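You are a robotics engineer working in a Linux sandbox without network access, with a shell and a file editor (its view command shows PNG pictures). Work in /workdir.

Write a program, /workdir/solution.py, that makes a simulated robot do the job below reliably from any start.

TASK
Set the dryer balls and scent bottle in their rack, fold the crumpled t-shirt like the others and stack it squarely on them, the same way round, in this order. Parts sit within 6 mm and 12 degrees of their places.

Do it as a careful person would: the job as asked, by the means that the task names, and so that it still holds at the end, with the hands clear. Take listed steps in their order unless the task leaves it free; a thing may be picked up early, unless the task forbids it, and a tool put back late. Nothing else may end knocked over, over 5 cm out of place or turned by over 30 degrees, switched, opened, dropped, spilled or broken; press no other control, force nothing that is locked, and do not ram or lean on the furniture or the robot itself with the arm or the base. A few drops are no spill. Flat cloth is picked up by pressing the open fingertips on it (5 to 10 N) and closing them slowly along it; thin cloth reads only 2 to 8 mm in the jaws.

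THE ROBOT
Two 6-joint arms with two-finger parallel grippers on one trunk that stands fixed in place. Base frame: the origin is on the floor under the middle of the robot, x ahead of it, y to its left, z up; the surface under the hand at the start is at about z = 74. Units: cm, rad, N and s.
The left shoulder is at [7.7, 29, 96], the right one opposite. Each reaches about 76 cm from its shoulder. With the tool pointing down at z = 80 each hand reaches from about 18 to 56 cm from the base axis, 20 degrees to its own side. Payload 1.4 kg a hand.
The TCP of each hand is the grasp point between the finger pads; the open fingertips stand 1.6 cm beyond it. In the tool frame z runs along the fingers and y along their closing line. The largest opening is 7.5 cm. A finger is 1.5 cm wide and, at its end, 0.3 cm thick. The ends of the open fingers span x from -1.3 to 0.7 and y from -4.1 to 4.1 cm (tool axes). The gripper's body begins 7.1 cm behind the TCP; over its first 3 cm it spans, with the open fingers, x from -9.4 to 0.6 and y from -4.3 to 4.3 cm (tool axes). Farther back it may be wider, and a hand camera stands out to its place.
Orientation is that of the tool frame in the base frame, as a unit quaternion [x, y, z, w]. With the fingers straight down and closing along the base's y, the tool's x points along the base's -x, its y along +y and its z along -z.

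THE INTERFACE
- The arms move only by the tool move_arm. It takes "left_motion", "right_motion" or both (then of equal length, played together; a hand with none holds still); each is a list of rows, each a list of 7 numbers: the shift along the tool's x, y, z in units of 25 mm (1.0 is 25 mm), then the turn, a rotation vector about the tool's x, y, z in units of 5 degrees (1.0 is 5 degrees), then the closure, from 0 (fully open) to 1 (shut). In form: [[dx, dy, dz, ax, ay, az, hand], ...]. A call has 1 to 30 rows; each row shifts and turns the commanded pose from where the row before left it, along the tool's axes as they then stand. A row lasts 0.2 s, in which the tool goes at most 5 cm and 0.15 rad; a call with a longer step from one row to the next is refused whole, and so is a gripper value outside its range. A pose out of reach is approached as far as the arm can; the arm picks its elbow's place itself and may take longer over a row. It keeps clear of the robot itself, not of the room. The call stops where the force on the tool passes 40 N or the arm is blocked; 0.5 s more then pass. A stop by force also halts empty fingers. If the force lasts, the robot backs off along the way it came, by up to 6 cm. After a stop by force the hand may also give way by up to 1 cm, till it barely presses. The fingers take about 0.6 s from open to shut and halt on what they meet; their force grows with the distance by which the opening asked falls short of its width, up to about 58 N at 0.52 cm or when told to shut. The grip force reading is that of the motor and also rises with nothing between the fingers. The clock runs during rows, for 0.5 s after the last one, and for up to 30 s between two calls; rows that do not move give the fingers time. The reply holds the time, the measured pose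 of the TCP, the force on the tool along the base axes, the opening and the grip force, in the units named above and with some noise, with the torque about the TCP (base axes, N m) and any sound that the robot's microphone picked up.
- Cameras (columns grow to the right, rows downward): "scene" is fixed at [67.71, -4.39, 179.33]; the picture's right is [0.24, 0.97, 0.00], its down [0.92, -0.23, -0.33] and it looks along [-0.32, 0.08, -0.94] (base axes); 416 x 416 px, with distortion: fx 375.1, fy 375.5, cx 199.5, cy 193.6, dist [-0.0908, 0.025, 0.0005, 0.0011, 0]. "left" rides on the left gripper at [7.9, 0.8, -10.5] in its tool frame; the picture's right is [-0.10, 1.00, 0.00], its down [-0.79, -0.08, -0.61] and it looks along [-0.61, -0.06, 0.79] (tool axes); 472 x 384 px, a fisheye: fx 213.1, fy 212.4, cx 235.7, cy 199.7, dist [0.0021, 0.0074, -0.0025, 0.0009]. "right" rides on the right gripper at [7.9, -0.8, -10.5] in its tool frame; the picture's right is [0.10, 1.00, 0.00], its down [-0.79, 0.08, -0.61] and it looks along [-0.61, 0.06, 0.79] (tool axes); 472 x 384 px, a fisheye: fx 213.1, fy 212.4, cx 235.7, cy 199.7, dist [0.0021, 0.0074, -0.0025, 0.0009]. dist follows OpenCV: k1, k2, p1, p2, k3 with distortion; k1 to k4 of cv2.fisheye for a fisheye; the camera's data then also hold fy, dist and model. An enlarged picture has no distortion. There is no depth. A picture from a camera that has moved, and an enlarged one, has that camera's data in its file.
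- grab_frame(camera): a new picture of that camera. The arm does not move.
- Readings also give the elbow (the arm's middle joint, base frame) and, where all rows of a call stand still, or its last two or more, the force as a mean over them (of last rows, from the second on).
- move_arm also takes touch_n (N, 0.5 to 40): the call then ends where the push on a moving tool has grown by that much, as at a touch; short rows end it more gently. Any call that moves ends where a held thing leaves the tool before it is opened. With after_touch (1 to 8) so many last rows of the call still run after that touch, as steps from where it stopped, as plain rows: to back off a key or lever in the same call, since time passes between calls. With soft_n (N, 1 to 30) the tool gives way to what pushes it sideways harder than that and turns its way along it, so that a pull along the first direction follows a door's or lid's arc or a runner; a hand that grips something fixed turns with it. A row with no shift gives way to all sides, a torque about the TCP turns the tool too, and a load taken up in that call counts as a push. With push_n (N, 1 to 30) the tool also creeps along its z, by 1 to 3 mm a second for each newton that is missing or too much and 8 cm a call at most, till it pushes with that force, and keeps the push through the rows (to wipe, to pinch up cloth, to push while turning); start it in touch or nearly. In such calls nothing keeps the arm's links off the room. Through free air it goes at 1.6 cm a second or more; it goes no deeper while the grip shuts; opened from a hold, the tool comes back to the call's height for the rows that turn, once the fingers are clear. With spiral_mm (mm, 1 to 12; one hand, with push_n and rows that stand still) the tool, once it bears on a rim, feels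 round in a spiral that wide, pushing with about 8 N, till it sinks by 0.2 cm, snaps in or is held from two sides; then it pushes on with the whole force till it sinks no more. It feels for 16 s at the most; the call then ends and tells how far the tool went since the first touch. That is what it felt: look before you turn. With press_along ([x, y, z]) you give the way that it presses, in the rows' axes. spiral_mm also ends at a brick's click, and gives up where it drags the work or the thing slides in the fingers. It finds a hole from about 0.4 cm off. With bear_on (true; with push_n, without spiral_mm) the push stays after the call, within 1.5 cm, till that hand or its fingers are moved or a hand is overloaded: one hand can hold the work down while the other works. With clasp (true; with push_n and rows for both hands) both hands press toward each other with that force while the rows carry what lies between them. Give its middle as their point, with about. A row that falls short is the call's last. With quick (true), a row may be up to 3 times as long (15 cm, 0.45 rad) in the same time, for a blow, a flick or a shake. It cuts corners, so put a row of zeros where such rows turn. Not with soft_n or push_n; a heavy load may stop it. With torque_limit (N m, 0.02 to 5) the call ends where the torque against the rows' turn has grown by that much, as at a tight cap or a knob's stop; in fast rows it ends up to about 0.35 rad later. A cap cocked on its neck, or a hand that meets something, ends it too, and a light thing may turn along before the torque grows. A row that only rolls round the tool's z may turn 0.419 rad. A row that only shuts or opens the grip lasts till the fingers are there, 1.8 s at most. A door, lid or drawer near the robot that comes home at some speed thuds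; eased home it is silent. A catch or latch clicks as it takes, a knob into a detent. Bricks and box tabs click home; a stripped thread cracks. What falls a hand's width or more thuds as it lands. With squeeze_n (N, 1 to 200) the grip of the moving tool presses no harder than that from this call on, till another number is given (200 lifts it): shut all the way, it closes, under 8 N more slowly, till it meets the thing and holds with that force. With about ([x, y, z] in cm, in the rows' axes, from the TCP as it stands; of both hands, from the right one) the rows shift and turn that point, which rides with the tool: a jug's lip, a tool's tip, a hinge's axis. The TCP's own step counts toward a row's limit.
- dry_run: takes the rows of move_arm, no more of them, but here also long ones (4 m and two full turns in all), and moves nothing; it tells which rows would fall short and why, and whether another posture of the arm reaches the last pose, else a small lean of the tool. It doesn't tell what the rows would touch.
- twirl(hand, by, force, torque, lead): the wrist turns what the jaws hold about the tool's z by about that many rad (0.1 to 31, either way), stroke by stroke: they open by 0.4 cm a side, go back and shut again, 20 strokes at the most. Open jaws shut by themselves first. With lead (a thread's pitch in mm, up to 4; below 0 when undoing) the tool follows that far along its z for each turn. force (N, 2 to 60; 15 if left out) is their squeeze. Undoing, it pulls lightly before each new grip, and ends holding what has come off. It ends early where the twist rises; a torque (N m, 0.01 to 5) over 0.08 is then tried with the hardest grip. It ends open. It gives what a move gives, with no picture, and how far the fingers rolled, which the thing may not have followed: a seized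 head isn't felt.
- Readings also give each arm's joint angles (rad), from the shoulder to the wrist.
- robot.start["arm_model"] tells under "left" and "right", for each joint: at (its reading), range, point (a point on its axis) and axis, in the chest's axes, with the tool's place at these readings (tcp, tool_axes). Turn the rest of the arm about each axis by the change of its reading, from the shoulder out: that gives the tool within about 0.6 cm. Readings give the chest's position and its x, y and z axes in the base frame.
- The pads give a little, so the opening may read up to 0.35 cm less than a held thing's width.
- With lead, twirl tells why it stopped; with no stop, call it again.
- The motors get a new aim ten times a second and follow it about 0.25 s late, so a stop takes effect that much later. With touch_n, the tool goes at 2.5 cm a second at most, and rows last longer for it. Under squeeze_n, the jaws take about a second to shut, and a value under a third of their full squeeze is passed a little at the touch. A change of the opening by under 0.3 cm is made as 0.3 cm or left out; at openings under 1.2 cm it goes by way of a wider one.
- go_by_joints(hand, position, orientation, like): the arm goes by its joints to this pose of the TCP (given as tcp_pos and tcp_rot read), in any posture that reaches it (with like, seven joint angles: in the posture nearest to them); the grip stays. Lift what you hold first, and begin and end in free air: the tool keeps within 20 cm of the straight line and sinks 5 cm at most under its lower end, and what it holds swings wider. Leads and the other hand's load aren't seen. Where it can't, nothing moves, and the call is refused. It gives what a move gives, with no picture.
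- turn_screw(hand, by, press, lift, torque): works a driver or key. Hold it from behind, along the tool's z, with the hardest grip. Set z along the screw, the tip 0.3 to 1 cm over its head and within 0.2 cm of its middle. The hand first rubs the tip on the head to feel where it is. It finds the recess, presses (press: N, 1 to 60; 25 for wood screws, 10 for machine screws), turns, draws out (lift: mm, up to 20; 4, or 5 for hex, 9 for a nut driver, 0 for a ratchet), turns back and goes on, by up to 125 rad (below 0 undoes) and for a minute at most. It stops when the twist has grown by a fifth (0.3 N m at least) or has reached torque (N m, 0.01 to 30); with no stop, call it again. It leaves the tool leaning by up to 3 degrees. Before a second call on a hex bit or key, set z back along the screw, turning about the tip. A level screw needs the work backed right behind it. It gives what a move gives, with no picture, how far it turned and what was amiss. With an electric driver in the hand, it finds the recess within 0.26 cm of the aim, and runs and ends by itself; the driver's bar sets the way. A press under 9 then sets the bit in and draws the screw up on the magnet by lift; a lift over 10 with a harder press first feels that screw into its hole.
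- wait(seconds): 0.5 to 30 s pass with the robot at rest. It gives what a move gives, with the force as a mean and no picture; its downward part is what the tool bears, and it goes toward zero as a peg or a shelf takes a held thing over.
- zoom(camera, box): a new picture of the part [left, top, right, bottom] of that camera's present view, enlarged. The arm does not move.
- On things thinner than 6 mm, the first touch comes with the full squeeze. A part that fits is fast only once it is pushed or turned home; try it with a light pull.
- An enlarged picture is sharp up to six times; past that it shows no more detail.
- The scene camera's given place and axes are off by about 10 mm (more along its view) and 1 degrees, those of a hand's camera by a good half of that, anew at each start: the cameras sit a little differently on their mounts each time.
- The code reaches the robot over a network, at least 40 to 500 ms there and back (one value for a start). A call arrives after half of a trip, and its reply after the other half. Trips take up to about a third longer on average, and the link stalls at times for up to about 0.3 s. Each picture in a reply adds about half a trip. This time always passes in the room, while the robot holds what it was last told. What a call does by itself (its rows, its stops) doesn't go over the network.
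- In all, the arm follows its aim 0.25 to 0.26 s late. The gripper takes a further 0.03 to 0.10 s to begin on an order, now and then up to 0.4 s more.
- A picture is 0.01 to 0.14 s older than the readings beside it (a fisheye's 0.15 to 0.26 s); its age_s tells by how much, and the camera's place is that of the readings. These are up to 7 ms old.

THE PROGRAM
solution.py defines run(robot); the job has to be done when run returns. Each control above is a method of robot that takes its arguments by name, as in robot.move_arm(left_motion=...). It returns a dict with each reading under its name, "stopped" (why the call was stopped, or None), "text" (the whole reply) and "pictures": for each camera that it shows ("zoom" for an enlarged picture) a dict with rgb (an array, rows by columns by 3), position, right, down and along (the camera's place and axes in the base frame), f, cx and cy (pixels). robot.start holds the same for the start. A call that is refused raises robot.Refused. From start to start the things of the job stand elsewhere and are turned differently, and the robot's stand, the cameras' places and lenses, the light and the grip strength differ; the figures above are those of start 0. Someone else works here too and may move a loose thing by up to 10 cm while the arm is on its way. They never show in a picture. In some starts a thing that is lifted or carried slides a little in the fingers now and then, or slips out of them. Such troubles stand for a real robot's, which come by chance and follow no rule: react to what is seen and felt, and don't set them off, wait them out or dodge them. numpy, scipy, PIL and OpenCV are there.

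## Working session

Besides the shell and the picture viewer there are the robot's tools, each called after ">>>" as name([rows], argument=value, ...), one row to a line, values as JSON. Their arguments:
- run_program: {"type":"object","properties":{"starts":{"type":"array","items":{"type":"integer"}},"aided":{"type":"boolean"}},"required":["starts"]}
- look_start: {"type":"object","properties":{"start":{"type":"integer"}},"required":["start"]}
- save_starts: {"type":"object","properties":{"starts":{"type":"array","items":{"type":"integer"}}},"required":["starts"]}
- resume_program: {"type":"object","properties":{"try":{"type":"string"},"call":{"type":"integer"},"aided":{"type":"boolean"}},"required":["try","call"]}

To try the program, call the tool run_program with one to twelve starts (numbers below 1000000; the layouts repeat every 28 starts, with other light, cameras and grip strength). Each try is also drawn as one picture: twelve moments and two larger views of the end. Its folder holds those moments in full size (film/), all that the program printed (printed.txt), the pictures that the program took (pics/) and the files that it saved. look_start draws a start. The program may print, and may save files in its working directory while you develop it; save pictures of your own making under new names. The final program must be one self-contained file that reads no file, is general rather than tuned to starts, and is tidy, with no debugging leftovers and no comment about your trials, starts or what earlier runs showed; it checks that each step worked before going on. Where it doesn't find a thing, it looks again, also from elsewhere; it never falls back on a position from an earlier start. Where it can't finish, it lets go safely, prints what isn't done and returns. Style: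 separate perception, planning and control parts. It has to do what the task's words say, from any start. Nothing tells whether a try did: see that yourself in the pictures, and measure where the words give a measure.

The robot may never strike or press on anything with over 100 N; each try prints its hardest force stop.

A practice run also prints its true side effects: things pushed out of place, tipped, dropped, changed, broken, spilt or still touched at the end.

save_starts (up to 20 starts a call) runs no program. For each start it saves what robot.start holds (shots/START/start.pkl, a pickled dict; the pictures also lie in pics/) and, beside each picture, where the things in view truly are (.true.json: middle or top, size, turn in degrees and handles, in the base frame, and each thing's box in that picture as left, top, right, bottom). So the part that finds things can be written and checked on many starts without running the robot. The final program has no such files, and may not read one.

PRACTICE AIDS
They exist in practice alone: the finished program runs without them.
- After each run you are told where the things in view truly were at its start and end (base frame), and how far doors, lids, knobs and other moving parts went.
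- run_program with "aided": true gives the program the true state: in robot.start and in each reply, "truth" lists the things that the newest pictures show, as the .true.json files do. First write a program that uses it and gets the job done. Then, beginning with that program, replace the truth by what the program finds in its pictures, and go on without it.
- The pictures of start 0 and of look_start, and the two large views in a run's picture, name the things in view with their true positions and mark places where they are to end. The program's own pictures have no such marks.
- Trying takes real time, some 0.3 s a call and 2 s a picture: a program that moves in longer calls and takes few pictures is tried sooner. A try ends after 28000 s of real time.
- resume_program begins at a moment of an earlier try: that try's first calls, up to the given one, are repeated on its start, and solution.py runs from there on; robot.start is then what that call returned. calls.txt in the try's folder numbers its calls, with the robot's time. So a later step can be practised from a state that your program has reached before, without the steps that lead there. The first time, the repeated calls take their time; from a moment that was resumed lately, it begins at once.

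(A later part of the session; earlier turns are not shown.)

View /workdir/view/a.png

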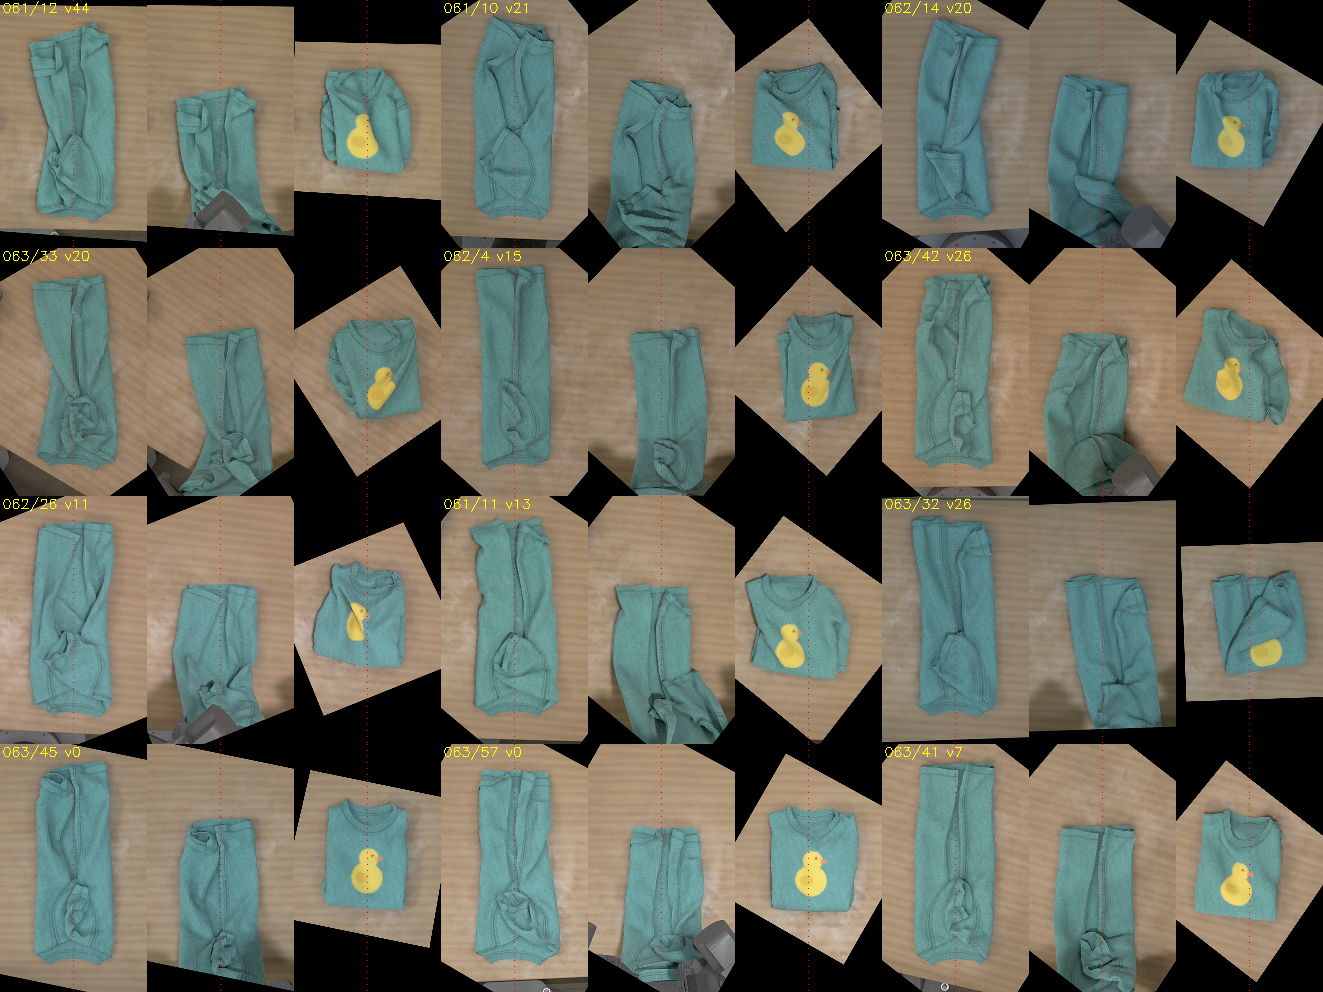

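>>> run_program(starts=[188,164,234,195,120,204,169,147,174,116,159,36], aided=true)

```text
start 188: the program ran to its end; ended at 1356 s after 812 calls; force stops 1, the hardest at 40 N; side effects: none; picture: runs/071_start188/film.png
truly, at the start (base frame, cm): wooden ball rack middle [42.1, 14.5, 74.9], turned -78.0 degrees; wool dryer ball middle [22.3, 9.9, 76.6], turned -114.0 degrees; wool dryer ball middle [39.6, -1.9, 76.6], turned 14.0 degrees; wool dryer ball middle [48.8, 0.4, 76.6], turned 49.0 degrees; wool dryer ball middle [27.7, -15.3, 76.6], turned -73.0 degrees; wool dryer ball middle [25.5, -7.5, 76.6], turned -98.0 degrees; wool dryer ball middle [21.4, -28.4, 76.6], turned -167.0 degrees; scent bottle middle [31.5, -30.8, 77.2], turned -88.0 degrees; teal t-shirt middle [42.2, -24.0, 76.2], its own corners (two of the hem, then the upper outer ends) [[37.1, -26.4, 74.3], [42.6, -23.4, 74.2], [45.4, -30.2, 74.1], [37.8, -12.5, 74.1]], the middle of its top edge [46.7, -20.5, 74.2], 22% lying open; wooden tray middle [35.0, 63.0, 75.1], turned -90.0 degrees
truly, at the end (base frame, cm): wooden ball rack middle [41.9, 14.5, 74.9], turned -78.0 degrees; wool dryer ball middle [34.2, 9.6, 77.5], turned -87.0 degrees; wool dryer ball middle [46.9, 12.2, 77.5], turned 99.0 degrees; wool dryer ball middle [45.7, 18.7, 77.6], turned 148.0 degrees; wool dryer ball middle [40.7, 10.9, 77.5], turned -5.0 degrees; wool dryer ball middle [39.3, 17.3, 77.5], turned -29.0 degrees; wool dryer ball middle [33.0, 16.0, 77.5], turned -92.0 degrees; scent bottle middle [51.9, 16.5, 77.7], turned -49.0 degrees; teal t-shirt middle [41.9, -63.8, 79.6], its own corners (two of the hem, then the upper outer ends) [[50.0, -65.9, 79.1], [44.8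, -69.2, 79.3], [44.2, -69.2, 79.6], [39.0, -60.3, 80.9]], the middle of its top edge [52.2, -68.6, 78.3], 28% lying open; folded teal t-shirt middle [43.9, -64.3, 77.1], turned -109.0 degrees; folded teal t-shirt middle [43.7, -63.7, 75.0], turned -111.0 degrees
Spreading the shirt: the arm was stopped in row 16 (left hand): the held thing left the tool.
Spreading the shirt: the arm was stopped in row 10 (left hand): the force on the tool passed its limit at 40 N (the readings are from after the stop) (hand on the other arm).
Folding the shirt anew: it could not be spread out.
Done.

start 164: the program ran to its end; ended at 1500 s after 1184 calls; force stops 0; side effects: db ball2 is still touched; picture: runs/071_start164/film.png
truly, at the start (base frame, cm): wooden ball rack middle [34.3, 36.9, 74.9], turned -68.0 degrees; wool dryer ball middle [45.2, 6.9, 76.6], turned 29.0 degrees; wool dryer ball middle [35.5, 10.7, 76.6], turned -26.0 degrees; wool dryer ball middle [26.5, 10.3, 76.6], turned -39.0 degrees; wool dryer ball middle [32.1, 20.9, 76.6], turned -134.0 degrees; wool dryer ball middle [25.6, -5.6, 76.6], turned -92.0 degrees; wool dryer ball middle [20.8, -26.5, 76.6], turned -162.0 degrees; scent bottle middle [28.6, -22.2, 77.2], turned -128.0 degrees; teal t-shirt middle [40.7, -11.9, 76.2], its own corners (two of the hem, then the upper outer ends) [[35.6, -14.0, 74.3], [41.2, -11.4, 74.2], [43.7, -18.3, 74.1], [36.8, -0.3, 74.2]], the middle of its top edge [45.5, -8.6, 74.2], 22% lying open
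truly, at the end (base frame, cm): wooden ball rack middle [30.1, 35.7, 74.9], turned -65.0 degrees; wool dryer ball middle [32.8, 40.6, 77.5], turned -125.0 degrees; wool dryer ball middle [35.7, 34.6, 77.5], turned -121.0 degrees; wool dryer ball middle [18.1, 29.9, 78.0], turned 68.0 degrees; wool dryer ball middle [29.7, 31.9, 77.5], turned -84.0 degrees; wool dryer ball middle [26.9, 37.8, 77.5], turned 16.0 degrees; wool dryer ball middle [21.0, 35.1, 77.5], turned 34.0 degrees; scent bottle middle [39.2, 39.8, 77.7], turned 109.0 degrees; teal t-shirt middle [42.8, -45.1, 79.5], its own corners (two of the hem, then the upper outer ends) [[46.7, -42.5, 79.5], [49.0, -48.6, 79.9], [48.2, -50.9, 78.9], [49.7, -47.8, 81.0]], the middle of its top edge [53.2, -39.3, 78.3], 28% lying open; folded teal t-shirt middle [44.1, -45.0, 77.1], turned -68.0 degrees; folded teal t-shirt middle [43.9, -44.7, 75.0], turned -71.0 degrees
Racking a bottle: the bottle does not go into its socket.
Racking a bottle: the bottle does not stand in its socket.
Racking a ball: nothing is held: the left hand reads 0.0 cm.
Racking a bottle: the bottle does not go into its socket.
Racking a ball: the ball is not where it was.
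Racking a ball: no ball is in reach.
Racking a ball: no ball is in reach.
Racking a ball: no ball is in reach.
Racking a ball: no ball is in reach.
Racking a ball: no ball is in reach.
Racking a ball: no ball is in reach.
Racking a ball: no ball is in reach.
Racking a ball: the ball is not where it was.
Racking a ball: no ball is in reach.
Racking a ball: no ball is in reach.
Racking a ball: no ball is in reach.
Racking a ball: no ball is in reach.
Racking a ball: no ball is in reach.
Racking a ball: no ball is in reach.
Racking a ball: no ball is in reach.
Racking a ball: no ball is in reach.
Racking a ball: the ball is not where it was.
Racking a ball: no ball is in reach.
Racking a ball: no ball is in reach.
Racking a ball: no ball is in reach.
Racking a ball: no ball is in reach.
Racking a ball: no ball is in reach.
Racking a ball: no ball is in reach.
Racking a ball: no ball is in reach.
CRASH Cap('cap') [('shift', 1765), ('move', 1747), ('_send', 1725), ('call', 3024)]

start 234: the program ran to its end; ended at 516 s after 362 calls; force stops 0; side effects: none; picture: runs/071_start234/film.png
truly, at the start (base frame, cm): wooden ball rack middle [58.4, 26.0, 74.9], turned -123.0 degrees; wool dryer ball middle [38.9, 26.8, 76.6], turned 129.0 degrees; wool dryer ball middle [47.7, 6.2, 76.6], turned -158.0 degrees; wool dryer ball middle [58.7, 4.8, 76.6], turned 151.0 degrees; wool dryer ball middle [32.0, 4.4, 76.6], turned -41.0 degrees; wool dryer ball middle [32.6, -3.8, 76.6], turned -2.0 degrees; wool dryer ball middle [32.5, -12.6, 76.6], turned 67.0 degrees; scent bottle middle [35.3, -26.3, 77.2], turned -19.0 degrees; teal t-shirt middle [52.2, -14.0, 76.2], its own corners (two of the hem, then the upper outer ends) [[47.1, -16.4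, 74.3], [52.6, -13.4, 74.2], [55.4, -20.2, 74.1], [47.8, -2.5, 74.1]], the middle of its top edge [56.7, -10.5, 74.2], 22% lying open
truly, at the end (base frame, cm): wooden ball rack middle [57.4, 26.2, 74.9], turned -124.0 degrees; wool dryer ball middle [62.9, 26.5, 77.5], turned 91.0 degrees; wool dryer ball middle [53.9, 24.6, 77.5], turned 171.0 degrees; wool dryer ball middle [48.5, 28.2, 77.5], turned 127.0 degrees; wool dryer ball middle [57.5, 30.1, 77.5], turned -25.0 degrees; wool dryer ball middle [59.3, 21.0, 77.5], turned 83.0 degrees; wool dryer ball middle [52.1, 33.7, 77.5], turned 103.0 degrees; scent bottle middle [65.8, 20.7, 77.7], turned 93.0 degrees; teal t-shirt middle [49.4, -51.4, 79.6], its own corners (two of the hem, then the upper outer ends) [[55.5, -48.2, 79.7], [56.7, -53.0, 79.9], [45.7, -59.0, 79.7], [53.4, -52.3, 79.9]], the middle of its top edge [61.0, -49.0, 78.1], 28% lying open; folded teal t-shirt middle [49.8, -51.6, 77.1], turned -71.0 degrees; folded teal t-shirt middle [49.6, -51.0, 75.0], turned -74.0 degrees; wooden tray middle [45.0, 73.0, 75.1], turned -90.0 degrees
Done.

start 195: the program ran to its end; ended at 567 s after 345 calls; force stops 0; side effects: none; picture: runs/071_start195/film.png
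truly, at the start (base frame, cm): wooden ball rack middle [48.5, 25.6, 74.9], turned -22.0 degrees; wool dryer ball middle [31.8, 29.6, 76.6], turned -75.0 degrees; wool dryer ball middle [25.6, 3.3, 76.6], turned -100.0 degrees; wool dryer ball middle [51.3, 1.3, 76.6], turned -164.0 degrees; wool dryer ball middle [20.6, -22.0, 76.6], turned 104.0 degrees; wool dryer ball middle [42.7, 5.1, 76.6], turned -13.0 degrees; wool dryer ball middle [28.2, -5.1, 76.6], turned -26.0 degrees; scent bottle middle [29.6, -24.8, 77.2], turned 77.0 degrees; teal t-shirt middle [43.9, -19.7, 76.2], its own corners (two of the hem, then the upper outer ends) [[38.7, -21.7, 74.3], [44.4, -19.1, 74.2], [46.8, -26.0, 74.1], [40.2, -7.9, 74.2]], the middle of its top edge [48.7, -16.4, 74.2], 22% lying open
truly, at the end (base frame, cm): wooden ball rack middle [48.4, 25.5, 74.9], turned -22.0 degrees; wool dryer ball middle [48.3, 16.5, 77.5], turned -169.0 degrees; wool dryer ball middle [47.2, 31.0, 77.5], turned -67.0 degrees; wool dryer ball middle [44.6, 24.9, 77.4], turned 176.0 degrees; wool dryer ball middle [42.2, 18.9, 77.6], turned 144.0 degrees; wool dryer ball middle [53.2, 28.5, 77.5], turned -29.0 degrees; wool dryer ball middle [50.7, 22.4, 77.5], turned 94.0 degrees; scent bottle middle [52.3, 34.8, 77.7], turned -170.0 degrees; teal t-shirt middle [43.8, -53.5, 79.5], its own corners (two of the hem, then the upper outer ends) [[51.7, -52.8, 79.6], [51.6, -53.7, 79.9], [42.1, -58.2, 79.1], [48.9, -58.1, 80.4]], the middle of its top edge [55.0, -54.2, 78.3], 25% lying open; folded teal t-shirt middle [45.7, -53.5, 77.1], turned -85.0 degrees; folded teal t-shirt middle [45.7, -52.9, 75.0], turned -87.0 degrees; wooden tray middle [35.0, 73.0, 75.1], turned -90.0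 degrees
Done.

start 120: the program ran to its end; ended at 44 s after 28 calls; force stops 0; side effects: none; picture: runs/071_start120/film.png
truly, at the start (base frame, cm): wooden ball rack middle [34.3, 25.5, 74.9], turned -165.0 degrees; wool dryer ball middle [35.6, 1.8, 76.6], turned -75.0 degrees; wool dryer ball middle [54.7, 6.5, 76.6], turned 162.0 degrees; wool dryer ball middle [46.2, -3.1, 76.6], turned 81.0 degrees; wool dryer ball middle [27.3, 2.6, 76.6], turned -173.0 degrees; wool dryer ball middle [29.0, -35.9, 76.6], turned -86.0 degrees; wool dryer ball middle [27.7, -14.9, 76.6], turned 154.0 degrees; scent bottle middle [32.9, -22.7, 77.2], turned 109.0 degrees; teal t-shirt middle [47.2, -19.0, 76.2], its own corners (two of the hem, then the upper outer ends) [[42.1, -21.4, 74.3], [47.6, -18.4, 74.2], [50.4, -25.2, 74.1], [42.8, -7.5, 74.1]], the middle of its top edge [51.7, -15.5, 74.2], 22% lying open; folded teal t-shirt middle [48.2, -46.9, 77.1], turned -84.0 degrees; folded teal t-shirt middle [48.3, -46.2, 75.0], turned -86.0 degrees
truly, at the end (base frame, cm): wooden ball rack middle [34.3, 25.5, 74.9], turned -165.0 degrees; wool dryer ball middle [35.6, 1.8, 76.6], turned -75.0 degrees; wool dryer ball middle [54.7, 6.5, 76.6], turned 162.0 degrees; wool dryer ball middle [46.2, -3.1, 76.6], turned 81.0 degrees; wool dryer ball middle [27.3, 2.6, 76.6], turned -173.0 degrees; wool dryer ball middle [29.0, -35.9, 76.6], turned -86.0 degrees; wool dryer ball middle [27.7, -14.9, 76.6], turned 154.0 degrees; scent bottle middle [32.9, -22.7, 77.2], turned 109.0 degrees; teal t-shirt middle [47.2, -19.0, 76.2], its own corners (two of the hem, then the upper outer ends) [[42.1, -21.4, 74.3], [47.6, -18.4, 74.2],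 [50.4, -25.2, 74.1], [42.8, -7.5, 74.1]], the middle of its top edge [51.7, -15.5, 74.2], 22% lying open; folded teal t-shirt middle [48.2, -46.9, 77.1], turned -84.0 degrees; folded teal t-shirt middle [48.3, -46.2, 75.0], turned -86.0 degrees; wooden tray middle [40.0, 68.0, 75.1], turned -90.0 degrees
Not done: finding the rack (the arm fell short of a pose)

start 204: the program ran to its end; ended at 1051 s after 943 calls; force stops 0; side effects: none; picture: runs/071_start204/film.png
truly, at the start (base frame, cm): wooden ball rack middle [34.3, 25.5, 74.9], turned -165.0 degrees; wool dryer ball middle [35.6, 1.8, 76.6], turned -75.0 degrees; wool dryer ball middle [54.7, 6.5, 76.6], turned 162.0 degrees; wool dryer ball middle [46.2, -3.1, 76.6], turned 81.0 degrees; wool dryer ball middle [27.3, 2.6, 76.6], turned -173.0 degrees; wool dryer ball middle [29.0, -35.9, 76.6], turned -86.0 degrees; wool dryer ball middle [27.7, -14.9, 76.6], turned 154.0 degrees; scent bottle middle [32.9, -22.7, 77.2], turned 109.0 degrees; teal t-shirt middle [47.2, -19.0, 76.2], its own corners (two of the hem, then the upper outer ends) [[42.1, -21.4, 74.3], [47.6, -18.4, 74.2], [50.4, -25.2, 74.1], [42.8, -7.5, 74.1]], the middle of its top edge [51.7, -15.5, 74.2], 22% lying open; folded teal t-shirt middle [48.2, -46.9, 77.1], turned -84.0 degrees; folded teal t-shirt middle [48.3, -46.2, 75.0], turned -86.0 degrees
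truly, at the end (base frame, cm): wooden ball rack middle [34.3, 25.5, 74.9], turned -165.0 degrees; wool dryer ball middle [38.7, 22.0, 77.5], turned -53.0 degrees; wool dryer ball middle [32.2, 20.3, 77.5], turned -166.0 degrees; wool dryer ball middle [30.6, 26.6, 77.5], turned -142.0 degrees; wool dryer ball middle [37.0, 28.4, 77.5], turned -170.0 degrees; wool dryer ball middle [28.9, 32.9, 77.5], turned 115.0 degrees; wool dryer ball middle [35.3, 34.5, 77.5], turned 160.0 degrees; scent bottle middle [36.8, 15.9, 77.7], turned 174.0 degrees; teal t-shirt middle [47.5, -46.4, 79.6], its own corners (two of the hem, then the upper outer ends) [[55.0, -41.6, 78.5], [53.3, -49.7, 79.1], [53.0, -49.8, 79.6], [52.3, -42.5, 79.5]], the middle of its top edge [58.9, -46.0, 78.3], 27% lying open; folded teal t-shirt middle [48.2, -47.0, 77.1], turned -84.0 degrees; folded teal t-shirt middle [48.2, -46.2, 75.0], turned -86.0 degrees; wooden tray middle [40.0, 68.0, 75.1], turned -90.0 degrees
Racking a bottle: the bottle does not stand in its socket.
Racking a bottle: the fallen bottle is not where it was.
Racking a bottle: the fallen bottle is not where it was.
Racking a bottle: the fallen bottle is not where it was.
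Racking a bottle: the fallen bottle is not where it was.
Racking a bottle: the bottle is not where it was.
Racking a bottle: the fallen bottle is not where it was.
Racking a bottle: the fallen bottle is not where it was.
Racking a bottle: nothing is held: the left hand reads 0.0 cm.
Racking a bottle: the fallen bottle is not where it was.
Racking a bottle: the fallen bottle is not where it was.
Racking a bottle: the fallen bottle is not where it was.
Racking a bottle: the fallen bottle is out of reach.
Racking a bottle: the fallen bottle is out of reach.
Racking a bottle: the fallen bottle is not where it was.
Not done: the bottle not in the rack

start 169: the program ran to its end; ended at 555 s after 374 calls; force stops 0; side effects: none; picture: runs/071_start169/film.png
truly, at the start (base frame, cm): wooden ball rack middle [59.0, 29.1, 74.9], turned 78.0 degrees; wool dryer ball middle [48.3, 6.1, 76.6], turned -13.0 degrees; wool dryer ball middle [33.5, -2.9, 76.6], turned -130.0 degrees; wool dryer ball middle [61.0, 9.6, 76.6], turned -63.0 degrees; wool dryer ball middle [42.5, -3.1, 76.6], turned 58.0 degrees; wool dryer ball middle [42.2, -13.2, 76.6], turned -74.0 degrees; wool dryer ball middle [44.7, -23.3, 76.6], turned -38.0 degrees; scent bottle middle [55.1, -32.2, 77.2], turned -172.0 degrees; teal t-shirt middle [61.8, -19.5, 76.2], its own corners (two of the hem, then the upper outer ends) [[56.6, -21.4, 74.3], [62.2, -18.9, 74.2], [64.6, -25.9, 74.1], [58.3, -7.7, 74.2]], the middle of its top edge [66.6, -16.3, 74.2], 22% lying open; folded teal t-shirt middle [52.1, -48.0, 77.1], turned -82.0 degrees; folded teal t-shirt middle [52.1, -47.1, 75.0], turned -84.0 degrees
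truly, at the end (base frame, cm): wooden ball rack middle [59.0, 29.1, 74.9], turned 78.0 degrees; wool dryer ball middle [66.5, 24.1, 77.5], turned 69.0 degrees; wool dryer ball middle [67.9, 30.5, 77.5], turned -86.0 degrees; wool dryer ball middle [53.8, 26.8, 77.5], turned -86.0 degrees; wool dryer ball middle [61.6, 31.9, 77.5], turned 76.0 degrees; wool dryer ball middle [60.2, 25.5, 77.5], turned -77.0 degrees; wool dryer ball middle [55.2, 33.2, 77.5], turned 41.0 degrees; scent bottle middle [49.3, 31.2, 77.7], turned 140.0 degrees; teal t-shirt middle [52.8, -46.6, 79.5], its own corners (two of the hem, then the upper outer ends) [[62.1, -44.0, 79.0], [61.0, -45.8, 79.8], [54.7, -48.5, 79.9], [54.4, -40.5, 79.0]], the middle of its top edge [63.6, -44.9, 78.9], 28% lying open; folded teal t-shirt middle [52.1, -48.0, 77.1], turned -82.0 degrees; folded teal t-shirt middle [52.1, -47.1, 75.0], turned -84.0 degrees; wooden tray middle [50.0, 73.0, 75.1], turned -90.0 degrees
Done.

start 147: the program ran to its end; ended at 1494 s after 945 calls; force stops 0; side effects: none; picture: runs/071_start147/film.png
truly, at the start (base frame, cm): wooden ball rack middle [58.3, 23.9, 74.9], turned 109.0 degrees; wool dryer ball middle [29.5, 8.9, 76.6], turned -100.0 degrees; wool dryer ball middle [41.9, 3.8, 76.6], turned -153.0 degrees; wool dryer ball middle [52.7, -0.5, 76.6], turned -169.0 degrees; wool dryer ball middle [35.9, -4.8, 76.6], turned 31.0 degrees; wool dryer ball middle [22.0, -7.3, 76.6], turned 46.0 degrees; wool dryer ball middle [27.9, -15.9, 76.6], turned -156.0 degrees; scent bottle middle [44.9, -31.1, 77.2], turned 112.0 degrees; teal t-shirt middle [47.2, -19.0, 76.2], its own corners (two of the hem, then the upper outer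 ends) [[42.1, -21.4, 74.3], [47.6, -18.4, 74.2], [50.4, -25.2, 74.1], [42.8, -7.5, 74.1]], the middle of its top edge [51.7, -15.5, 74.2], 22% lying open; folded teal t-shirt middle [39.1, -48.4, 77.1], turned -74.0 degrees; folded teal t-shirt middle [39.0, -47.6, 75.0], turned -76.0 degrees
truly, at the end (base frame, cm): wooden ball rack middle [58.2, 23.9, 74.9], turned 109.0 degrees; wool dryer ball middle [61.1, 21.4, 77.5], turned -76.0 degrees; wool dryer ball middle [67.3, 23.4, 77.6], turned -119.0 degrees; wool dryer ball middle [55.0, 19.3, 77.5], turned -141.0 degrees; wool dryer ball middle [65.2, 29.7, 77.5], turned 41.0 degrees; wool dryer ball middle [52.9, 25.6, 77.5], turned 113.0 degrees; wool dryer ball middle [59.1, 27.6, 77.5], turned -22.0 degrees; scent bottle middle [48.8, 20.7, 77.7], turned -76.0 degrees; teal t-shirt middle [39.0, -49.0, 79.6], its own corners (two of the hem, then the upper outer ends) [[45.3, -45.4, 79.5], [44.1, -49.1, 78.9], [44.5, -49.9, 79.9], [41.0, -52.5, 80.5]], the middle of its top edge [49.1, -46.3, 78.3], 25% lying open; folded teal t-shirt middle [39.1, -48.4, 77.1], turned -74.0 degrees; folded teal t-shirt middle [39.0, -47.6, 75.0], turned -76.0 degrees; wooden tray middle [40.0, 68.0, 75.1], turned -90.0 degrees
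Folding the shirt anew: size.
Folding the shirt anew: it could not be spread out.
Done.

start 174: the program ran to its end; ended at 1501 s after 849 calls; force stops 0; side effects: db tee is still touched; picture: runs/071_start174/film.png
truly, at the start (base frame, cm): wooden ball rack middle [36.3, 18.9, 74.9], turned 176.0 degrees; wool dryer ball middle [42.4, -1.5, 76.6], turned 37.0 degrees; wool dryer ball middle [65.2, -1.3, 76.6], turned 160.0 degrees; wool dryer ball middle [54.1, 4.6, 76.6], turned 12.0 degrees; wool dryer ball middle [37.8, -11.1, 76.6], turned 175.0 degrees; wool dryer ball middle [29.0, -20.3, 76.6], turned -143.0 degrees; wool dryer ball middle [45.3, -39.1, 76.6], turned -176.0 degrees; scent bottle middle [36.3, -25.4, 77.2], turned -50.0 degrees; teal t-shirt middle [54.4, -20.8, 76.2], its own corners (two of the hem, then the upper outer ends) [[49.3, -23.0, 74.3], [54.8, -20.2, 74.2], [57.6, -27.0, 74.1], [50.1, -9.2, 74.2]], the middle of its top edge [59.0, -17.3, 74.2], 22% lying open
truly, at the end (base frame, cm): wooden ball rack middle [36.1, 19.0, 74.9], turned 175.0 degrees; wool dryer ball middle [39.0, 14.2, 77.5], turned 77.0 degrees; wool dryer ball middle [33.6, 27.9, 77.5], turned -77.0 degrees; wool dryer ball middle [40.2, 27.2, 77.4], turned -39.0 degrees; wool dryer ball middle [39.6, 20.6, 77.5], turned 143.0 degrees; wool dryer ball middle [32.4, 14.8, 77.5], turned -47.0 degrees; scent bottle middle [35.1, 9.1, 77.7], turned 6.0 degrees; teal t-shirt middle [53.9, -4.9, 74.8], its own corners (two of the hem, then the upper outer ends) [[67.1, 10.5, 75.5], [54.1, 16.2, 74.2], [39.1, 0.3, 74.0], [69.6, -23.0, 75.2]], the middle of its top edge [43.9, -20.3, 74.2], 72% lying open
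Folding the shirt anew: size, not square, not smooth.
Spreading the shirt: the shirt does not lie where it did.
Spreading the shirt: the shirt does not lie where it did.
CRASH Cap('cap') [('shift', 1765), ('move', 1747), ('_send', 1725), ('call', 3024)]

start 116: the program ran to its end; ended at 773 s after 666 calls; force stops 1, the hardest at 40 N; side effects: none; picture: runs/071_start116/film.png
truly, at the start (base frame, cm): wooden ball rack middle [31.6, 39.9, 74.9], turned 31.0 degrees; wool dryer ball middle [28.4, 10.7, 76.6], turned -80.0 degrees; wool dryer ball middle [25.9, 20.0, 76.6], turned 52.0 degrees; wool dryer ball middle [44.1, 11.3, 76.6], turned -127.0 degrees; wool dryer ball middle [49.4, 26.0, 76.6], turned -148.0 degrees; wool dryer ball middle [26.2, -24.3, 76.6], turned 19.0 degrees; wool dryer ball middle [28.2, -0.2, 76.6], turned -133.0 degrees; scent bottle middle [26.8, -11.7, 77.2], turned 144.0 degrees; teal t-shirt middle [40.2, -0.9, 76.2], its own corners (two of the hem, then the upper outer ends) [[34.8, -1.9, 74.3], [40.8, -0.4, 74.2], [41.8, -7.7, 74.1], [38.9, 11.4, 74.2]], the middle of its top edge [45.5, 1.4, 74.2], 21% lying open
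truly, at the end (base frame, cm): wooden ball rack middle [32.7, 36.2, 74.9], turned 33.0 degrees; wool dryer ball middle [36.5, 36.4, 77.5], turned -108.0 degrees; wool dryer ball middle [32.9, 41.8, 77.5], turned 73.0 degrees; wool dryer ball middle [27.5, 38.0, 77.5], turned -45.0 degrees; wool dryer ball middle [40.2, 30.8, 77.5], turned -117.0 degrees; wool dryer ball middle [34.7, 27.3, 77.5], turned 73.0 degrees; wool dryer ball middle [31.0, 32.6, 77.5], turned -53.0 degrees; scent bottle middle [27.3, 44.6, 77.7], turned -10.0 degrees; teal t-shirt middle [47.5, -39.8, 79.7], its own corners (two of the hem, then the upper outer ends) [[54.4, -31.5, 79.1], [52.0, -45.6, 79.4], [48.7, -38.9, 79.0], [42.5, -38.6, 80.6]], the middle of its top edge [59.5, -37.8, 78.3], 27% lying open; folded teal t-shirt middle [49.2, -39.5, 77.1], turned -74.0 degrees; folded teal t-shirt middle [49.1, -38.7, 75.0], turned -76.0 degrees; wooden tray middle [35.0, 83.0, 75.1], turned -90.0 degrees
Racking a bottle: the bottle is not where it was.
Racking a bottle: the rack is not seen from the hand.
Racking a ball: the ball is not where it was.
Racking a ball: the ball is not where it was.
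Racking a bottle: the fallen bottle is out of reach.
Racking a bottle: the fallen bottle is out of reach.
Racking a bottle: the fallen bottle is out of reach.
Racking a bottle: the fallen bottle is out of reach.
Racking a bottle: the fallen bottle is out of reach.
Racking a bottle: the fallen bottle is out of reach.
Racking a bottle: the fallen bottle is out of reach.
Racking a bottle: the fallen bottle is out of reach.
Racking a bottle: the fallen bottle is out of reach.
Racking a bottle: the fallen bottle is out of reach.
Racking a bottle: the fallen bottle is out of reach.
Racking a bottle: the fallen bottle is out of reach.
Racking a bottle: the fallen bottle is out of reach.
Not done: the bottle not in the rack

start 159: the program ran to its end; ended at 545 s after 315 calls; force stops 0; side effects: none; picture: runs/071_start159/film.png
truly, at the start (base frame, cm): wooden ball rack middle [40.7, 21.9, 74.9], turned -77.0 degrees; wool dryer ball middle [31.9, 7.6, 76.6], turned -157.0 degrees; wool dryer ball middle [64.4, 5.3, 76.6], turned 178.0 degrees; wool dryer ball middle [49.8, -2.6, 76.6], turned 28.0 degrees; wool dryer ball middle [40.2, 6.8, 76.6], turned 7.0 degrees; wool dryer ball middle [30.2, -18.5, 76.6], turned -179.0 degrees; wool dryer ball middle [37.0, -2.8, 76.6], turned -80.0 degrees; scent bottle middle [29.5, -8.0, 77.2], turned 150.0 degrees; teal t-shirt middle [45.6, -22.1, 76.2], its own corners (two of the hem, then the upper outer ends) [[41.0, -25.1, 74.3], [45.9, -21.5, 74.2], [49.8, -27.8, 74.1], [39.6, -11.4, 74.1]], the middle of its top edge [49.6, -18.0, 74.2], 22% lying open
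truly, at the end (base frame, cm): wooden ball rack middle [40.6, 22.0, 74.9], turned -77.0 degrees; wool dryer ball middle [44.3, 26.1, 77.5], turned -58.0 degrees; wool dryer ball middle [31.6, 23.3, 77.5], turned -114.0 degrees; wool dryer ball middle [38.0, 24.8, 77.5], turned 78.0 degrees; wool dryer ball middle [45.7, 19.7, 77.5], turned 72.0 degrees; wool dryer ball middle [33.1, 16.9, 77.5], turned -120.0 degrees; wool dryer ball middle [39.3, 18.2, 77.5], turned -41.0 degrees; scent bottle middle [50.3, 24.2, 77.7], turned -158.0 degrees; teal t-shirt middle [41.6, -48.7, 79.7], its own corners (two of the hem, then the upper outer ends) [[48.4, -43.0, 78.7], [48.5, -51.3, 80.1], [39.9, -54.8, 79.4], [41.8, -41.4, 79.3]], the middle of its top edge [51.1, -43.5, 78.8], 24% lying open; folded teal t-shirt middle [43.5, -47.9, 77.1], turned -65.0 degrees; folded teal t-shirt middle [43.1, -47.8, 75.0], turned -67.0 degrees; wooden tray middle [40.0, 68.0, 75.1], turned -90.0 degrees
Done.

start 36: the program ran to its end; ended at 553 s after 335 calls; force stops 0; side effects: none; picture: runs/071_start36/film.png
truly, at the start (base frame, cm): wooden ball rack middle [34.3, 25.5, 74.9], turned -165.0 degrees; wool dryer ball middle [35.6, 1.8, 76.6], turned -75.0 degrees; wool dryer ball middle [54.7, 6.5, 76.6], turned 162.0 degrees; wool dryer ball middle [46.2, -3.1, 76.6], turned 81.0 degrees; wool dryer ball middle [27.3, 2.6, 76.6], turned -173.0 degrees; wool dryer ball middle [29.0, -35.9, 76.6], turned -86.0 degrees; wool dryer ball middle [27.7, -14.9, 76.6], turned 154.0 degrees; scent bottle middle [32.9, -22.7, 77.2], turned 109.0 degrees; teal t-shirt middle [47.2, -19.0, 76.2], its own corners (two of the hem, then the upper outer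 ends) [[42.1, -21.4, 74.3], [47.6, -18.4, 74.2], [50.4, -25.2, 74.1], [42.8, -7.5, 74.1]], the middle of its top edge [51.7, -15.5, 74.2], 22% lying open
truly, at the end (base frame, cm): wooden ball rack middle [34.3, 25.5, 74.9], turned -165.0 degrees; wool dryer ball middle [38.7, 22.0, 77.5], turned -5.0 degrees; wool dryer ball middle [35.2, 34.6, 77.5], turned -89.0 degrees; wool dryer ball middle [30.6, 26.5, 77.5], turned -134.0 degrees; wool dryer ball middle [37.0, 28.3, 77.5], turned -164.0 degrees; wool dryer ball middle [29.0, 32.9, 77.5], turned 120.0 degrees; wool dryer ball middle [32.3, 20.3, 77.5], turned -98.0 degrees; scent bottle middle [36.8, 15.9, 77.7], turned 171.0 degrees; teal t-shirt middle [47.5, -47.1, 79.7], its own corners (two of the hem, then the upper outer ends) [[55.9, -45.0, 79.8], [55.5, -50.8, 79.3], [44.6, -55.9, 78.3], [49.8, -46.3, 78.9]], the middle of its top edge [58.8, -47.2, 78.3], 26% lying open; folded teal t-shirt middle [48.1, -47.0, 77.1], turned -84.0 degrees; folded teal t-shirt middle [48.2, -46.2, 75.0], turned -86.0 degrees; wooden tray middle [40.0, 68.0, 75.1], turned -90.0 degrees
Done.
```

```bash
cd /workdir; ls runs | tail -15; cat runs/071_start120/log.txt | cut -c1-220 | head -40; echo; grep -n "" runs/071_start204/log.txt | cut -c1-230 | sed -n 1,50p
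```

```text
063_start52
063_start53
063_start57
071_start116
071_start120
071_start147
071_start159
071_start164
071_start169
071_start174
071_start188
071_start195
071_start204
071_start234
071_start36
  6   4.7 rack [33.  41.6] 90.0 0.39418721199035645
  6   4.7    rack twins ['0.30', '0.28', '0.22', '0.21', '0.22', '0.26']
  8   9.5 rack close [29.9 40.9 75.5] 0.33 scene [32.5 41.7 78.8] true-seen [  4.4 -15.4  -0.6]
 10   9.5 rack [26.2 -4.4] 180.0 0.35087060928344727
 10   9.5    rack twins ['0.22', '0.23', '0.19', '0.22', '0.20', '0.17']
 12  17.2 rack close [22.1 -4.4 77.9] 0.32 scene [ 26.4 -12.3  73.5] true-seen [12.2 29.9 -3. ]
 14  17.2 rack [ 31.4 -26.2] 312.0 0.21834461390972137
 16  17.2 rack [ 33.7 -58. ] 356.0 0.29415011405944824
 16  17.2    rack twins ['0.17', '0.16', '0.26', '0.21', '0.20', '0.32']
 18  23.9 rack close [ 27.9 -67.   71.9] 0.12 scene [ 33.3 -69.8  74.5] true-seen [ 6.4 92.5  3. ]
 20  23.9 rack [ 32.6 -62.6] 256.0 0.3231092095375061
 20  23.9    rack twins ['0.19', '0.23', '0.18', '0.25', '0.17', '0.15']
 22  29.9 rack close [ 20.4 -66.5  75.7] 0.13 scene [ 27.2 -62.2  78.7] true-seen [13.9 92.  -0.8]
 25  34.1 rack [82.6 -2.6] 180.0 0.1295762062072754
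 26  37.3    !! SHORT {'right hand out of reach, approached as far as the arm can': 'row 6 (row 6: the arm would meet the other arm; short by 1.0 cm and 0.017 rad)'} {'left': array([ 22.3, -18.6,  97.5]), 'right': array(
 26  37.3 EXC ookout(hand, (middle, max(y, self.table.left - 108.0), TABLE_Z), 25.0)})
    ~~~~~~~~~~~~~~~~^^^^^^^^^^^^^^^^^^^^^^^^^^^^^^^^^^^^^^^^^^^^^^^^^^^^^^^^^^^^^^^^^^^^^^^^^^^^^^^^^
  File "solution.py", line 1769, in travel
    self.move(paths)
    ~~~~~~~~~^^^^^^^
  File "solution.py", line 1761, in move
    raise Trouble("the arm fell short of a pose")
<run_path>.Trouble: the arm fell short of a pose

 28  43.7 PRINT Not done: finding the rack (the arm fell short of a pose)

1:  6   4.9 rack [31.  30.7] 196.0 0.4067046344280243
2:  6   4.9    rack twins ['0.46', '0.70', '0.22', '0.35', '0.62', '0.22']
3:  8  11.0 rack close [34.  24.7 75. ] 0.79 scene [33.2 24.2 71.8] true-seen [ 0.3  0.8 -0.1]
4: 19  16.1 bottle candidates [(1.22, [33.0, -25.0], np.float64(1.0)), (0.63, [19.0, -45.0], np.float64(1.0)), (0.62, [32.0, -63.0], np.float64(1.0))]
5: 19  16.1 survey [ 20.   80.2 -70.8  41.5] balls 6 [0 0 0 0 0 0] [ 33.  -24.6  74. ]
6: 21  25.9 bottle right [ 33.  -24.6  74. ] tilt 0 score 1.6 seen [0.4 1.7 0.3] 0.82 true-seen [-0.4  0.3  2.9]
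7: 34  48.7 bottle left [30. -8. 74.] tilt 0 score 1.6 seen [-0.2 -2.2  0.3] 0.88 true-seen [0.6 1.3 2.9]
8: 43  61.3    socket tilt 14 14 score 1.3 foot [-1.1  0.   4.1]
9: 45  62.2    way [-2.5  0.7 -5. ] slid [ 0.1 -0.   0.1] up [-0.3  0.1  1. ] 1.00 1.00 TRUE middle-socket [ 1.2 -0.1  4.9] tilt 14
10: 47  64.2    way [-0.7  0.  -2.7] slid [ 0.1 -0.   0.1] up [-0.2  0.1  1. ] 1.00 1.00 TRUE middle-socket [-0.4  0.6  2.4] tilt 11
11: 52  70.1    down [ 0.9 -0.5  0.1] [-1.3, 2.0, 4.3]
12: 55  73.9    swept 3 [ 0.4 -0.2 -0.8] [2.8, -1.0, 0.0]
13: 56  73.9    way [-0.7  0.3  0.4] slid [ 0.1 -0.   0.1] up [-0.3  0.1  1. ] 1.00 1.00 TRUE middle-socket [-0.6  0.4 -1. ] tilt 14
14: 56  73.9    right True slack 1.7
15: 61  79.8    socket: top [ 0.1 -0.1  5.2] [0. 0. 1.] 0.81 0.89 TRUE middle-socket [-0.1  0.3 -1.3] tilt 0
16: 64  84.4    cap offset [ 0.3 -0.1] 0.00 0.37 TRUE middle-socket [-0.1  0.3 -1.3] tilt 0
17: 64  84.4 PRINT Racking a bottle: the bottle does not stand in its socket.
18: 76  84.4 bottle candidates [(0.81, [24.0, -67.0], np.float64(0.0)), (0.72, [32.0, -69.0], np.float64(0.0)), (0.72, [30.0, -62.0], np.float64(0.0))]
19: 76  84.4 survey [ 20.   80.2 -70.8  41.5] balls 6 [0 0 0 0 0 0] [ 23.8 -67.4  75.2]
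20: 78  95.4 fallen right [ 23.8 -67.4  75.2] [ 0.3 -0.9  0. ] tilt 0 score 0.0 seen [-5.6 -0.5  1.5] [-0.1  1.  -0.2] 0.43 true-seen [19.1 80.7  1.7]
21: 78  95.4 PRINT Racking a bottle: the fallen bottle is not where it was.
22: 91  99.4 bottle candidates [(np.float64(0.67), [31.0, -62.0], np.float64(0.0)), (np.float64(0.67), [39.0, -74.0], np.float64(0.0)), (np.float64(0.66), [24.0, -68.0], np.float64(0.0))]
23:101  99.4 bottle candidates [(np.float64(0.62), [79.0, 22.0], np.float64(0.0)), (np.float64(0.61), [79.0, 22.0], np.float64(0.0)), (np.float64(0.58), [44.0, -8.0], np.float64(1.0))]
24:113  99.4 bottle candidates [(np.float64(0.57), [44.0, -8.0], np.float64(1.0)), (np.float64(0.52), [20.0, 14.0], np.float64(1.0)), (np.float64(0.51), [79.0, 14.0], np.float64(0.0))]
25:125  99.4 bottle candidates [(np.float64(0.75), [31.0, -65.0], np.float64(0.0)), (np.float64(0.73), [30.0, -62.0], np.float64(0.0)), (np.float64(0.68), [31.0, -65.0], np.float64(0.0))]
26:125  99.4 survey [ 20.   80.2 -70.8  41.5] balls 6 [0 0 0 0 0 0] [ 31.3 -64.7  75.2]
27:125  99.4    heap room 5.8
28:127 129.6 ball left [35.6  0.4] tilt 0 score 1.6 seen [-0.2  0.2  0.3] 0.81 1 true-seen [ 0.2  1.2 -0.3]
29:135 142.3    seat 4 tilt 0 score 1.4 err [-0.1  0.1 -0.1] vs plan [-0.1  1.3  0.3]
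30:138 145.6    heap room 9.0
31:140 148.7 ball left [27.1  1.2] tilt 0 score 1.5 seen [-0.4  0.2  0.2] 0.99 1 true-seen [ 0.6  1.2 -0.2]
32:148 161.3    seat 2 tilt 0 score 1.4 err [-0.2  0.1  0.2] vs plan [ 0.3  0.  -0.2]
33:151 164.4    heap room 5.0
34:153 168.5 ball left [ 27.7 -16.8] tilt 12 score 1.3 seen [-0.4  0.5  0.3] 0.98 1 true-seen [ 0.4  1.5 -0.3]
35:164 184.7    seat 0 tilt 0 score 1.3 err [-0.   0.1  0.3] vs plan [ 0.7  1.  -0.6]
36:167 187.9    heap room 8.1
37:169 191.4 ball left [55.   5.5] tilt 20 score 1.2 seen [0.2 0.3 0.3] 0.87 1 true-seen [-0.5  0.7 -0.3]
38:178 205.0    seat 5 tilt 0 score 1.3 err [ 0.1 -0.1  0.1] vs plan [-0.3  0.8 -0.1]
39:181 208.4    heap room 1.7
40:183 212.9 ball left [46.5 -4.5] tilt 16 score 1.1 seen [-0.1  0.1  0.6] 0.98 1 true-seen [-0.2  1.3 -0.6]
41:192 228.2    seat 3 tilt 0 score 0.4 err [-0.   0.1  0.1] vs plan [-0.1  1.7  0.3]
42:195 231.4    heap room 3.3
43:198 236.0 ball right [ 29.3 -38.4] tilt 0 score 1.5 seen [-0.3  1.4  0.1] 0.82 1 true-seen [ 0.   1.1 -0.1]
44:211 260.6 ball left [30 -6] tilt 0 score 1.6 seen [-0.4 -2.3  0.2] 0.99 1 true-seen [ 0.6  1.2 -0.2]
45:220 275.2    seat 1 tilt 0 score 0.3 err [ 0.  -0.   0.1] vs plan [0.1 0.4 1.2]
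46:226 284.1 fallen right [ 31.3 -64.7  75.2] [ 0.6 -0.8  0. ] tilt 0 score 0.0 seen [-0.6 -0.8  0.7] [ 0.6 -0.8 -0. ] 0.12 true-seen [ 4.  83.8  1.9]
47:226 284.1 PRINT Racking a bottle: the fallen bottle is not where it was.
48:239 287.6 bottle candidates [(np.float64(0.78), [32.0, -69.0], np.float64(0.0)), (np.float64(0.73), [31.0, -62.0], np.float64(0.0)), (np.float64(0.64), [24.0, -68.0], np.float64(0.0))]
49:239 287.6 survey [ 20.   80.2 -70.8  41.5] balls 0 [1 1 1 1 1 1] [ 32.4 -69.1  75.2]
50:241 297.0 fallen right [ 32.4 -69.1  75.2] [0. 1. 0.] tilt 44 score 1.1 seen [-0.  -0.4  1.8] [ 0.   1.  -0.1] 0.14 true-seen [ 4.5 82.2  1.1]
```

```bash
cd /workdir; cut -c1-230 runs/071_start116/log.txt | sed -n 1,62p
```

```text
  6   5.3 rack [32.7 40.7] 32.0 0.6181420683860779
  6   5.3    rack twins ['0.73', '0.51', '0.43', '0.63', '0.49', '0.32']
  8  10.5 rack close [33.1 38.4 73. ] 0.78 scene [32.9 40.9 72.9] true-seen [-1.5  1.5  1.9]
 19  14.8 bottle candidates [(1.12, [28.0, -14.0], np.float64(1.0)), (0.65, [33.0, 2.0], np.float64(1.0)), (0.55, [17.0, 41.0], np.float64(1.0))]
 19  14.8 survey [ 17.5  77.2 -50.2  55.5] balls 6 [0 0 0 0 0 0] [ 28.2 -14.3  74. ]
 21  25.6 bottle left [ 28.2 -14.3  74. ] tilt 8 score 1.4 seen [ 0.4  3.3 -1.3] 0.55 true-seen [-1.8 -0.6  4.5]
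 21  25.6 PRINT Racking a bottle: the bottle is not where it was.
 31  31.9 bottle candidates [(np.float64(0.89), [28.0, -14.0], np.float64(1.0)), (np.float64(0.64), [33.0, 2.0], np.float64(1.0)), (np.float64(0.57), [17.0, 41.0], np.float64(1.0))]
 31  31.9 survey [ 17.5  77.2 -50.2  55.5] balls 6 [0 0 0 0 0 0] [ 28.2 -14.4  74. ]
 33  42.0 bottle left [ 28.2 -14.4  74. ] tilt 8 score 1.3 seen [-1.1  4.6  0.1] 0.85 true-seen [-0.3 -1.9  3.1]
 43  59.0    socket tilt 22 14 score 1.0 foot [ 0.2 -0.   4.1]
 45  59.9    way [-1.5 -0.9 -5.5] slid [ 0.  -0.1 -0.1] up [ 0.  -0.2  1. ] 0.95 0.95 TRUE middle-socket [1.2 0.1 4.9] tilt 17
 47  62.1    way [ 0.2 -1.3 -2.2] slid [-0.5 -0.2  0.6] up [ 0.  -0.5  0.9] 0.83 0.98 TRUE middle-socket [-0.2  0.1  2. ] tilt 17
 50  66.2    down [0.1 0.9 0. ] [0.9, -1.2, 9.3]
 55  72.5    swept 5 [ 0.4 -0.3 -0.9] [-2.7, 5.1, 4.0]
 56  72.5    way [-0.  -0.9  0.2] slid [-0.6 -0.1 -0. ] up [ 0.1 -0.7  0.7] 0.96 0.99 TRUE middle-socket [ 0.2 -1.2 -0.8] tilt 23
 56  72.5    right True slack 2.3
 61  78.0    socket: top [ 0.5 -1.7  5.5] [ 0.1 -0.6  0.8] 0.72 0.92 TRUE middle-socket [ 0.2 -0.  -1.3] tilt 0
 64  81.8    cap offset [0.2 0.3] 0.94 0.99 TRUE middle-socket [ 0.2 -0.  -1.3] tilt 0
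 72  91.9    way [ 0.1 -1.   0.2] slid [ 0.1 -0.  -0.1] up [ 0.1 -0.5  0.8] 0.98 0.98 TRUE middle-socket [ 0.1 -0.  -1.3] tilt 2
 72  91.9    right True slack 0.2
 77  97.4    socket: top [-0.1 -0.   5.2] [-0. -0.  1.] 0.85 0.86 TRUE middle-socket [-0.3  0.3 -1.2] tilt 13
 80 101.3    cap offset [-0.9  0.9] 0.91 0.96 TRUE middle-socket [-0.3  0.3 -1.2] tilt 13
 90 114.0    way [ 0.2 -1.6  0.9] slid [-0.3 -0.3  0.3] up [-0.1  0.1  1. ] 0.86 0.91 TRUE middle-socket [-0.4  0.1 -1.1] tilt 13
 93 117.1    way [ 0.3 -1.  -4.7] slid [ 0.4 -0.2 -0.2] up [-0.1  0.2  1. ] 0.94 0.97 TRUE middle-socket [-0.8 -0.   5.3] tilt 12
 95 119.5    way [-0.7 -0.2 -3.8] slid [ 0.4 -0.4 -0.2] up [-0.1 -0.2  1. ] 0.97 0.98 TRUE middle-socket [ 0.3 -1.8  3.6] tilt 19
100 125.3    down [ 0.1  1.  -0.3] [0.7, -0.5, 1.8]
106 132.9    swept 6 [ 0.5 -0.8 -0.9] [-3.9, 5.8, 4.9]
107 132.9    way [-0.  -1.9  0.1] slid [-0.4 -0.5  0. ] up [ 0.  -0.4  0.9] 0.86 0.96 TRUE middle-socket [-0.2 -1.3 -0.9] tilt 28
110 136.1    way [ 0.4 -0.5 -5.8] slid [ 0.3 -0.1 -0. ] up [-0.1 -0.2  1. ] 0.92 0.93 TRUE middle-socket [-0.5 -1.8  5.8] tilt 19
112 138.4    way [-0.5 -0.4 -3.1] slid [ 0.4 -0.3 -0.1] up [-0.1 -0.2  1. ] 0.94 0.98 TRUE middle-socket [ 0.1 -1.7  2.9] tilt 21
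116 143.3    down [ 0.1  1.  -0.4] [-1.5, -0.9, 1.7]
123 152.1    swept 6 [ 0.3 -1.3 -0.8] [-3.8, 5.5, 6.4]
124 152.1    way [ 0.  -1.1  0.4] slid [ 0.2 -0.3 -0.1] up [-0.  -0.4  0.9] 0.88 0.92 TRUE middle-socket [-0.3 -1.5 -0.9] tilt 30
124 152.1    right True slack 2.5
126 155.2    !! STOP stopped in row 1 (left hand): the force on the tool passed its limit at 40 N (the readings are from after the stop); the commanded pose is now the measured one {'left': array([26.9, 44.4, 76.8])}
129 157.5    rack match 0.43
132 161.9    rack jumped [33.3 38.2] [34.6 34.7] 1.5
132 161.9    rack twins ['0.62', '0.39', '0.41', '0.65']
134 165.7    rack match 0.37
134 165.7 PRINT Racking a bottle: the rack is not seen from the hand.
136 169.2    rack jumped [33.3 38.2] [34.3 34.7] 0.0
136 169.2    rack twins ['0.60', '0.40', '0.42', '0.64']
146 169.2 bottle candidates [(np.float64(0.78), [77.0, 30.0], np.float64(0.0)), (np.float64(0.77), [77.0, 30.0], np.float64(0.0)), (np.float64(0.63), [33.0, 2.0], np.float64(1.0))]
146 169.2 survey [ 17.5  77.2 -50.2  55.5] balls 6 [0 0 0 0 0 0] [76.6 30.2 75.2]
146 169.2    heap room 9.0
148 179.6 ball left [51.4 24.1] tilt 0 score 1.6 seen [-2.4  2.2  0.5] 0.98 1 true-seen [ 0.5 -0.3 -0.5]
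159 193.3    seat 1 tilt 0 score 1.5 err [ 0.1 -0.2  0.5] vs plan [-1.1 -1.6 -0.5]
162 196.7    heap room 2.5
164 200.5 ball left [30.   8.5] tilt 0 score 1.6 seen [-1.9  3.9  0.3] 0.99 1 true-seen [ 0.3 -1.6 -0.3]
172 212.5    seat 3 tilt 0 score 1.3 err [-0.1 -0.   0.8] vs plan [-0.6 -2.6 -0.1]
175 215.6    heap room 7.8
177 218.6 ball left [27.3 18. ] tilt 0 score 1.5 seen [-1.8  3.2  0.2] 0.99 1 true-seen [ 0.4 -1.2 -0.2]
187 231.9    seat 5 tilt 0 score 1.3 err [0.4 0.1 1.1] vs plan [-0.1 -2.7 -0.7]
190 235.6    heap room 1.9
192 240.2 ball left [46.  9.] tilt 0 score 1.3 seen [-0.2 -3.7 -0.2] 0.24 2 true-seen [-1.7  6.   0.2]
192 240.2 PRINT Racking a ball: the ball is not where it was.
194 245.1    rack jumped [33.3 38.2] [34.3 34.4] 0.0
194 245.1    rack twins ['0.57', '0.39', '0.40', '0.19']
204 245.1 bottle candidates [(np.float64(0.78), [77.0, 30.0], np.float64(0.0)), (np.float64(0.77), [77.0, 30.0], np.float64(0.0)), (np.float64(0.65), [33.0, 2.0], np.float64(1.0))]
204 245.1 survey [ 17.5  77.2 -50.2  55.5] balls 3 [0 1 0 1 0 1] [76.6 30.5 75.2]
204 245.1    heap room 9.0
```

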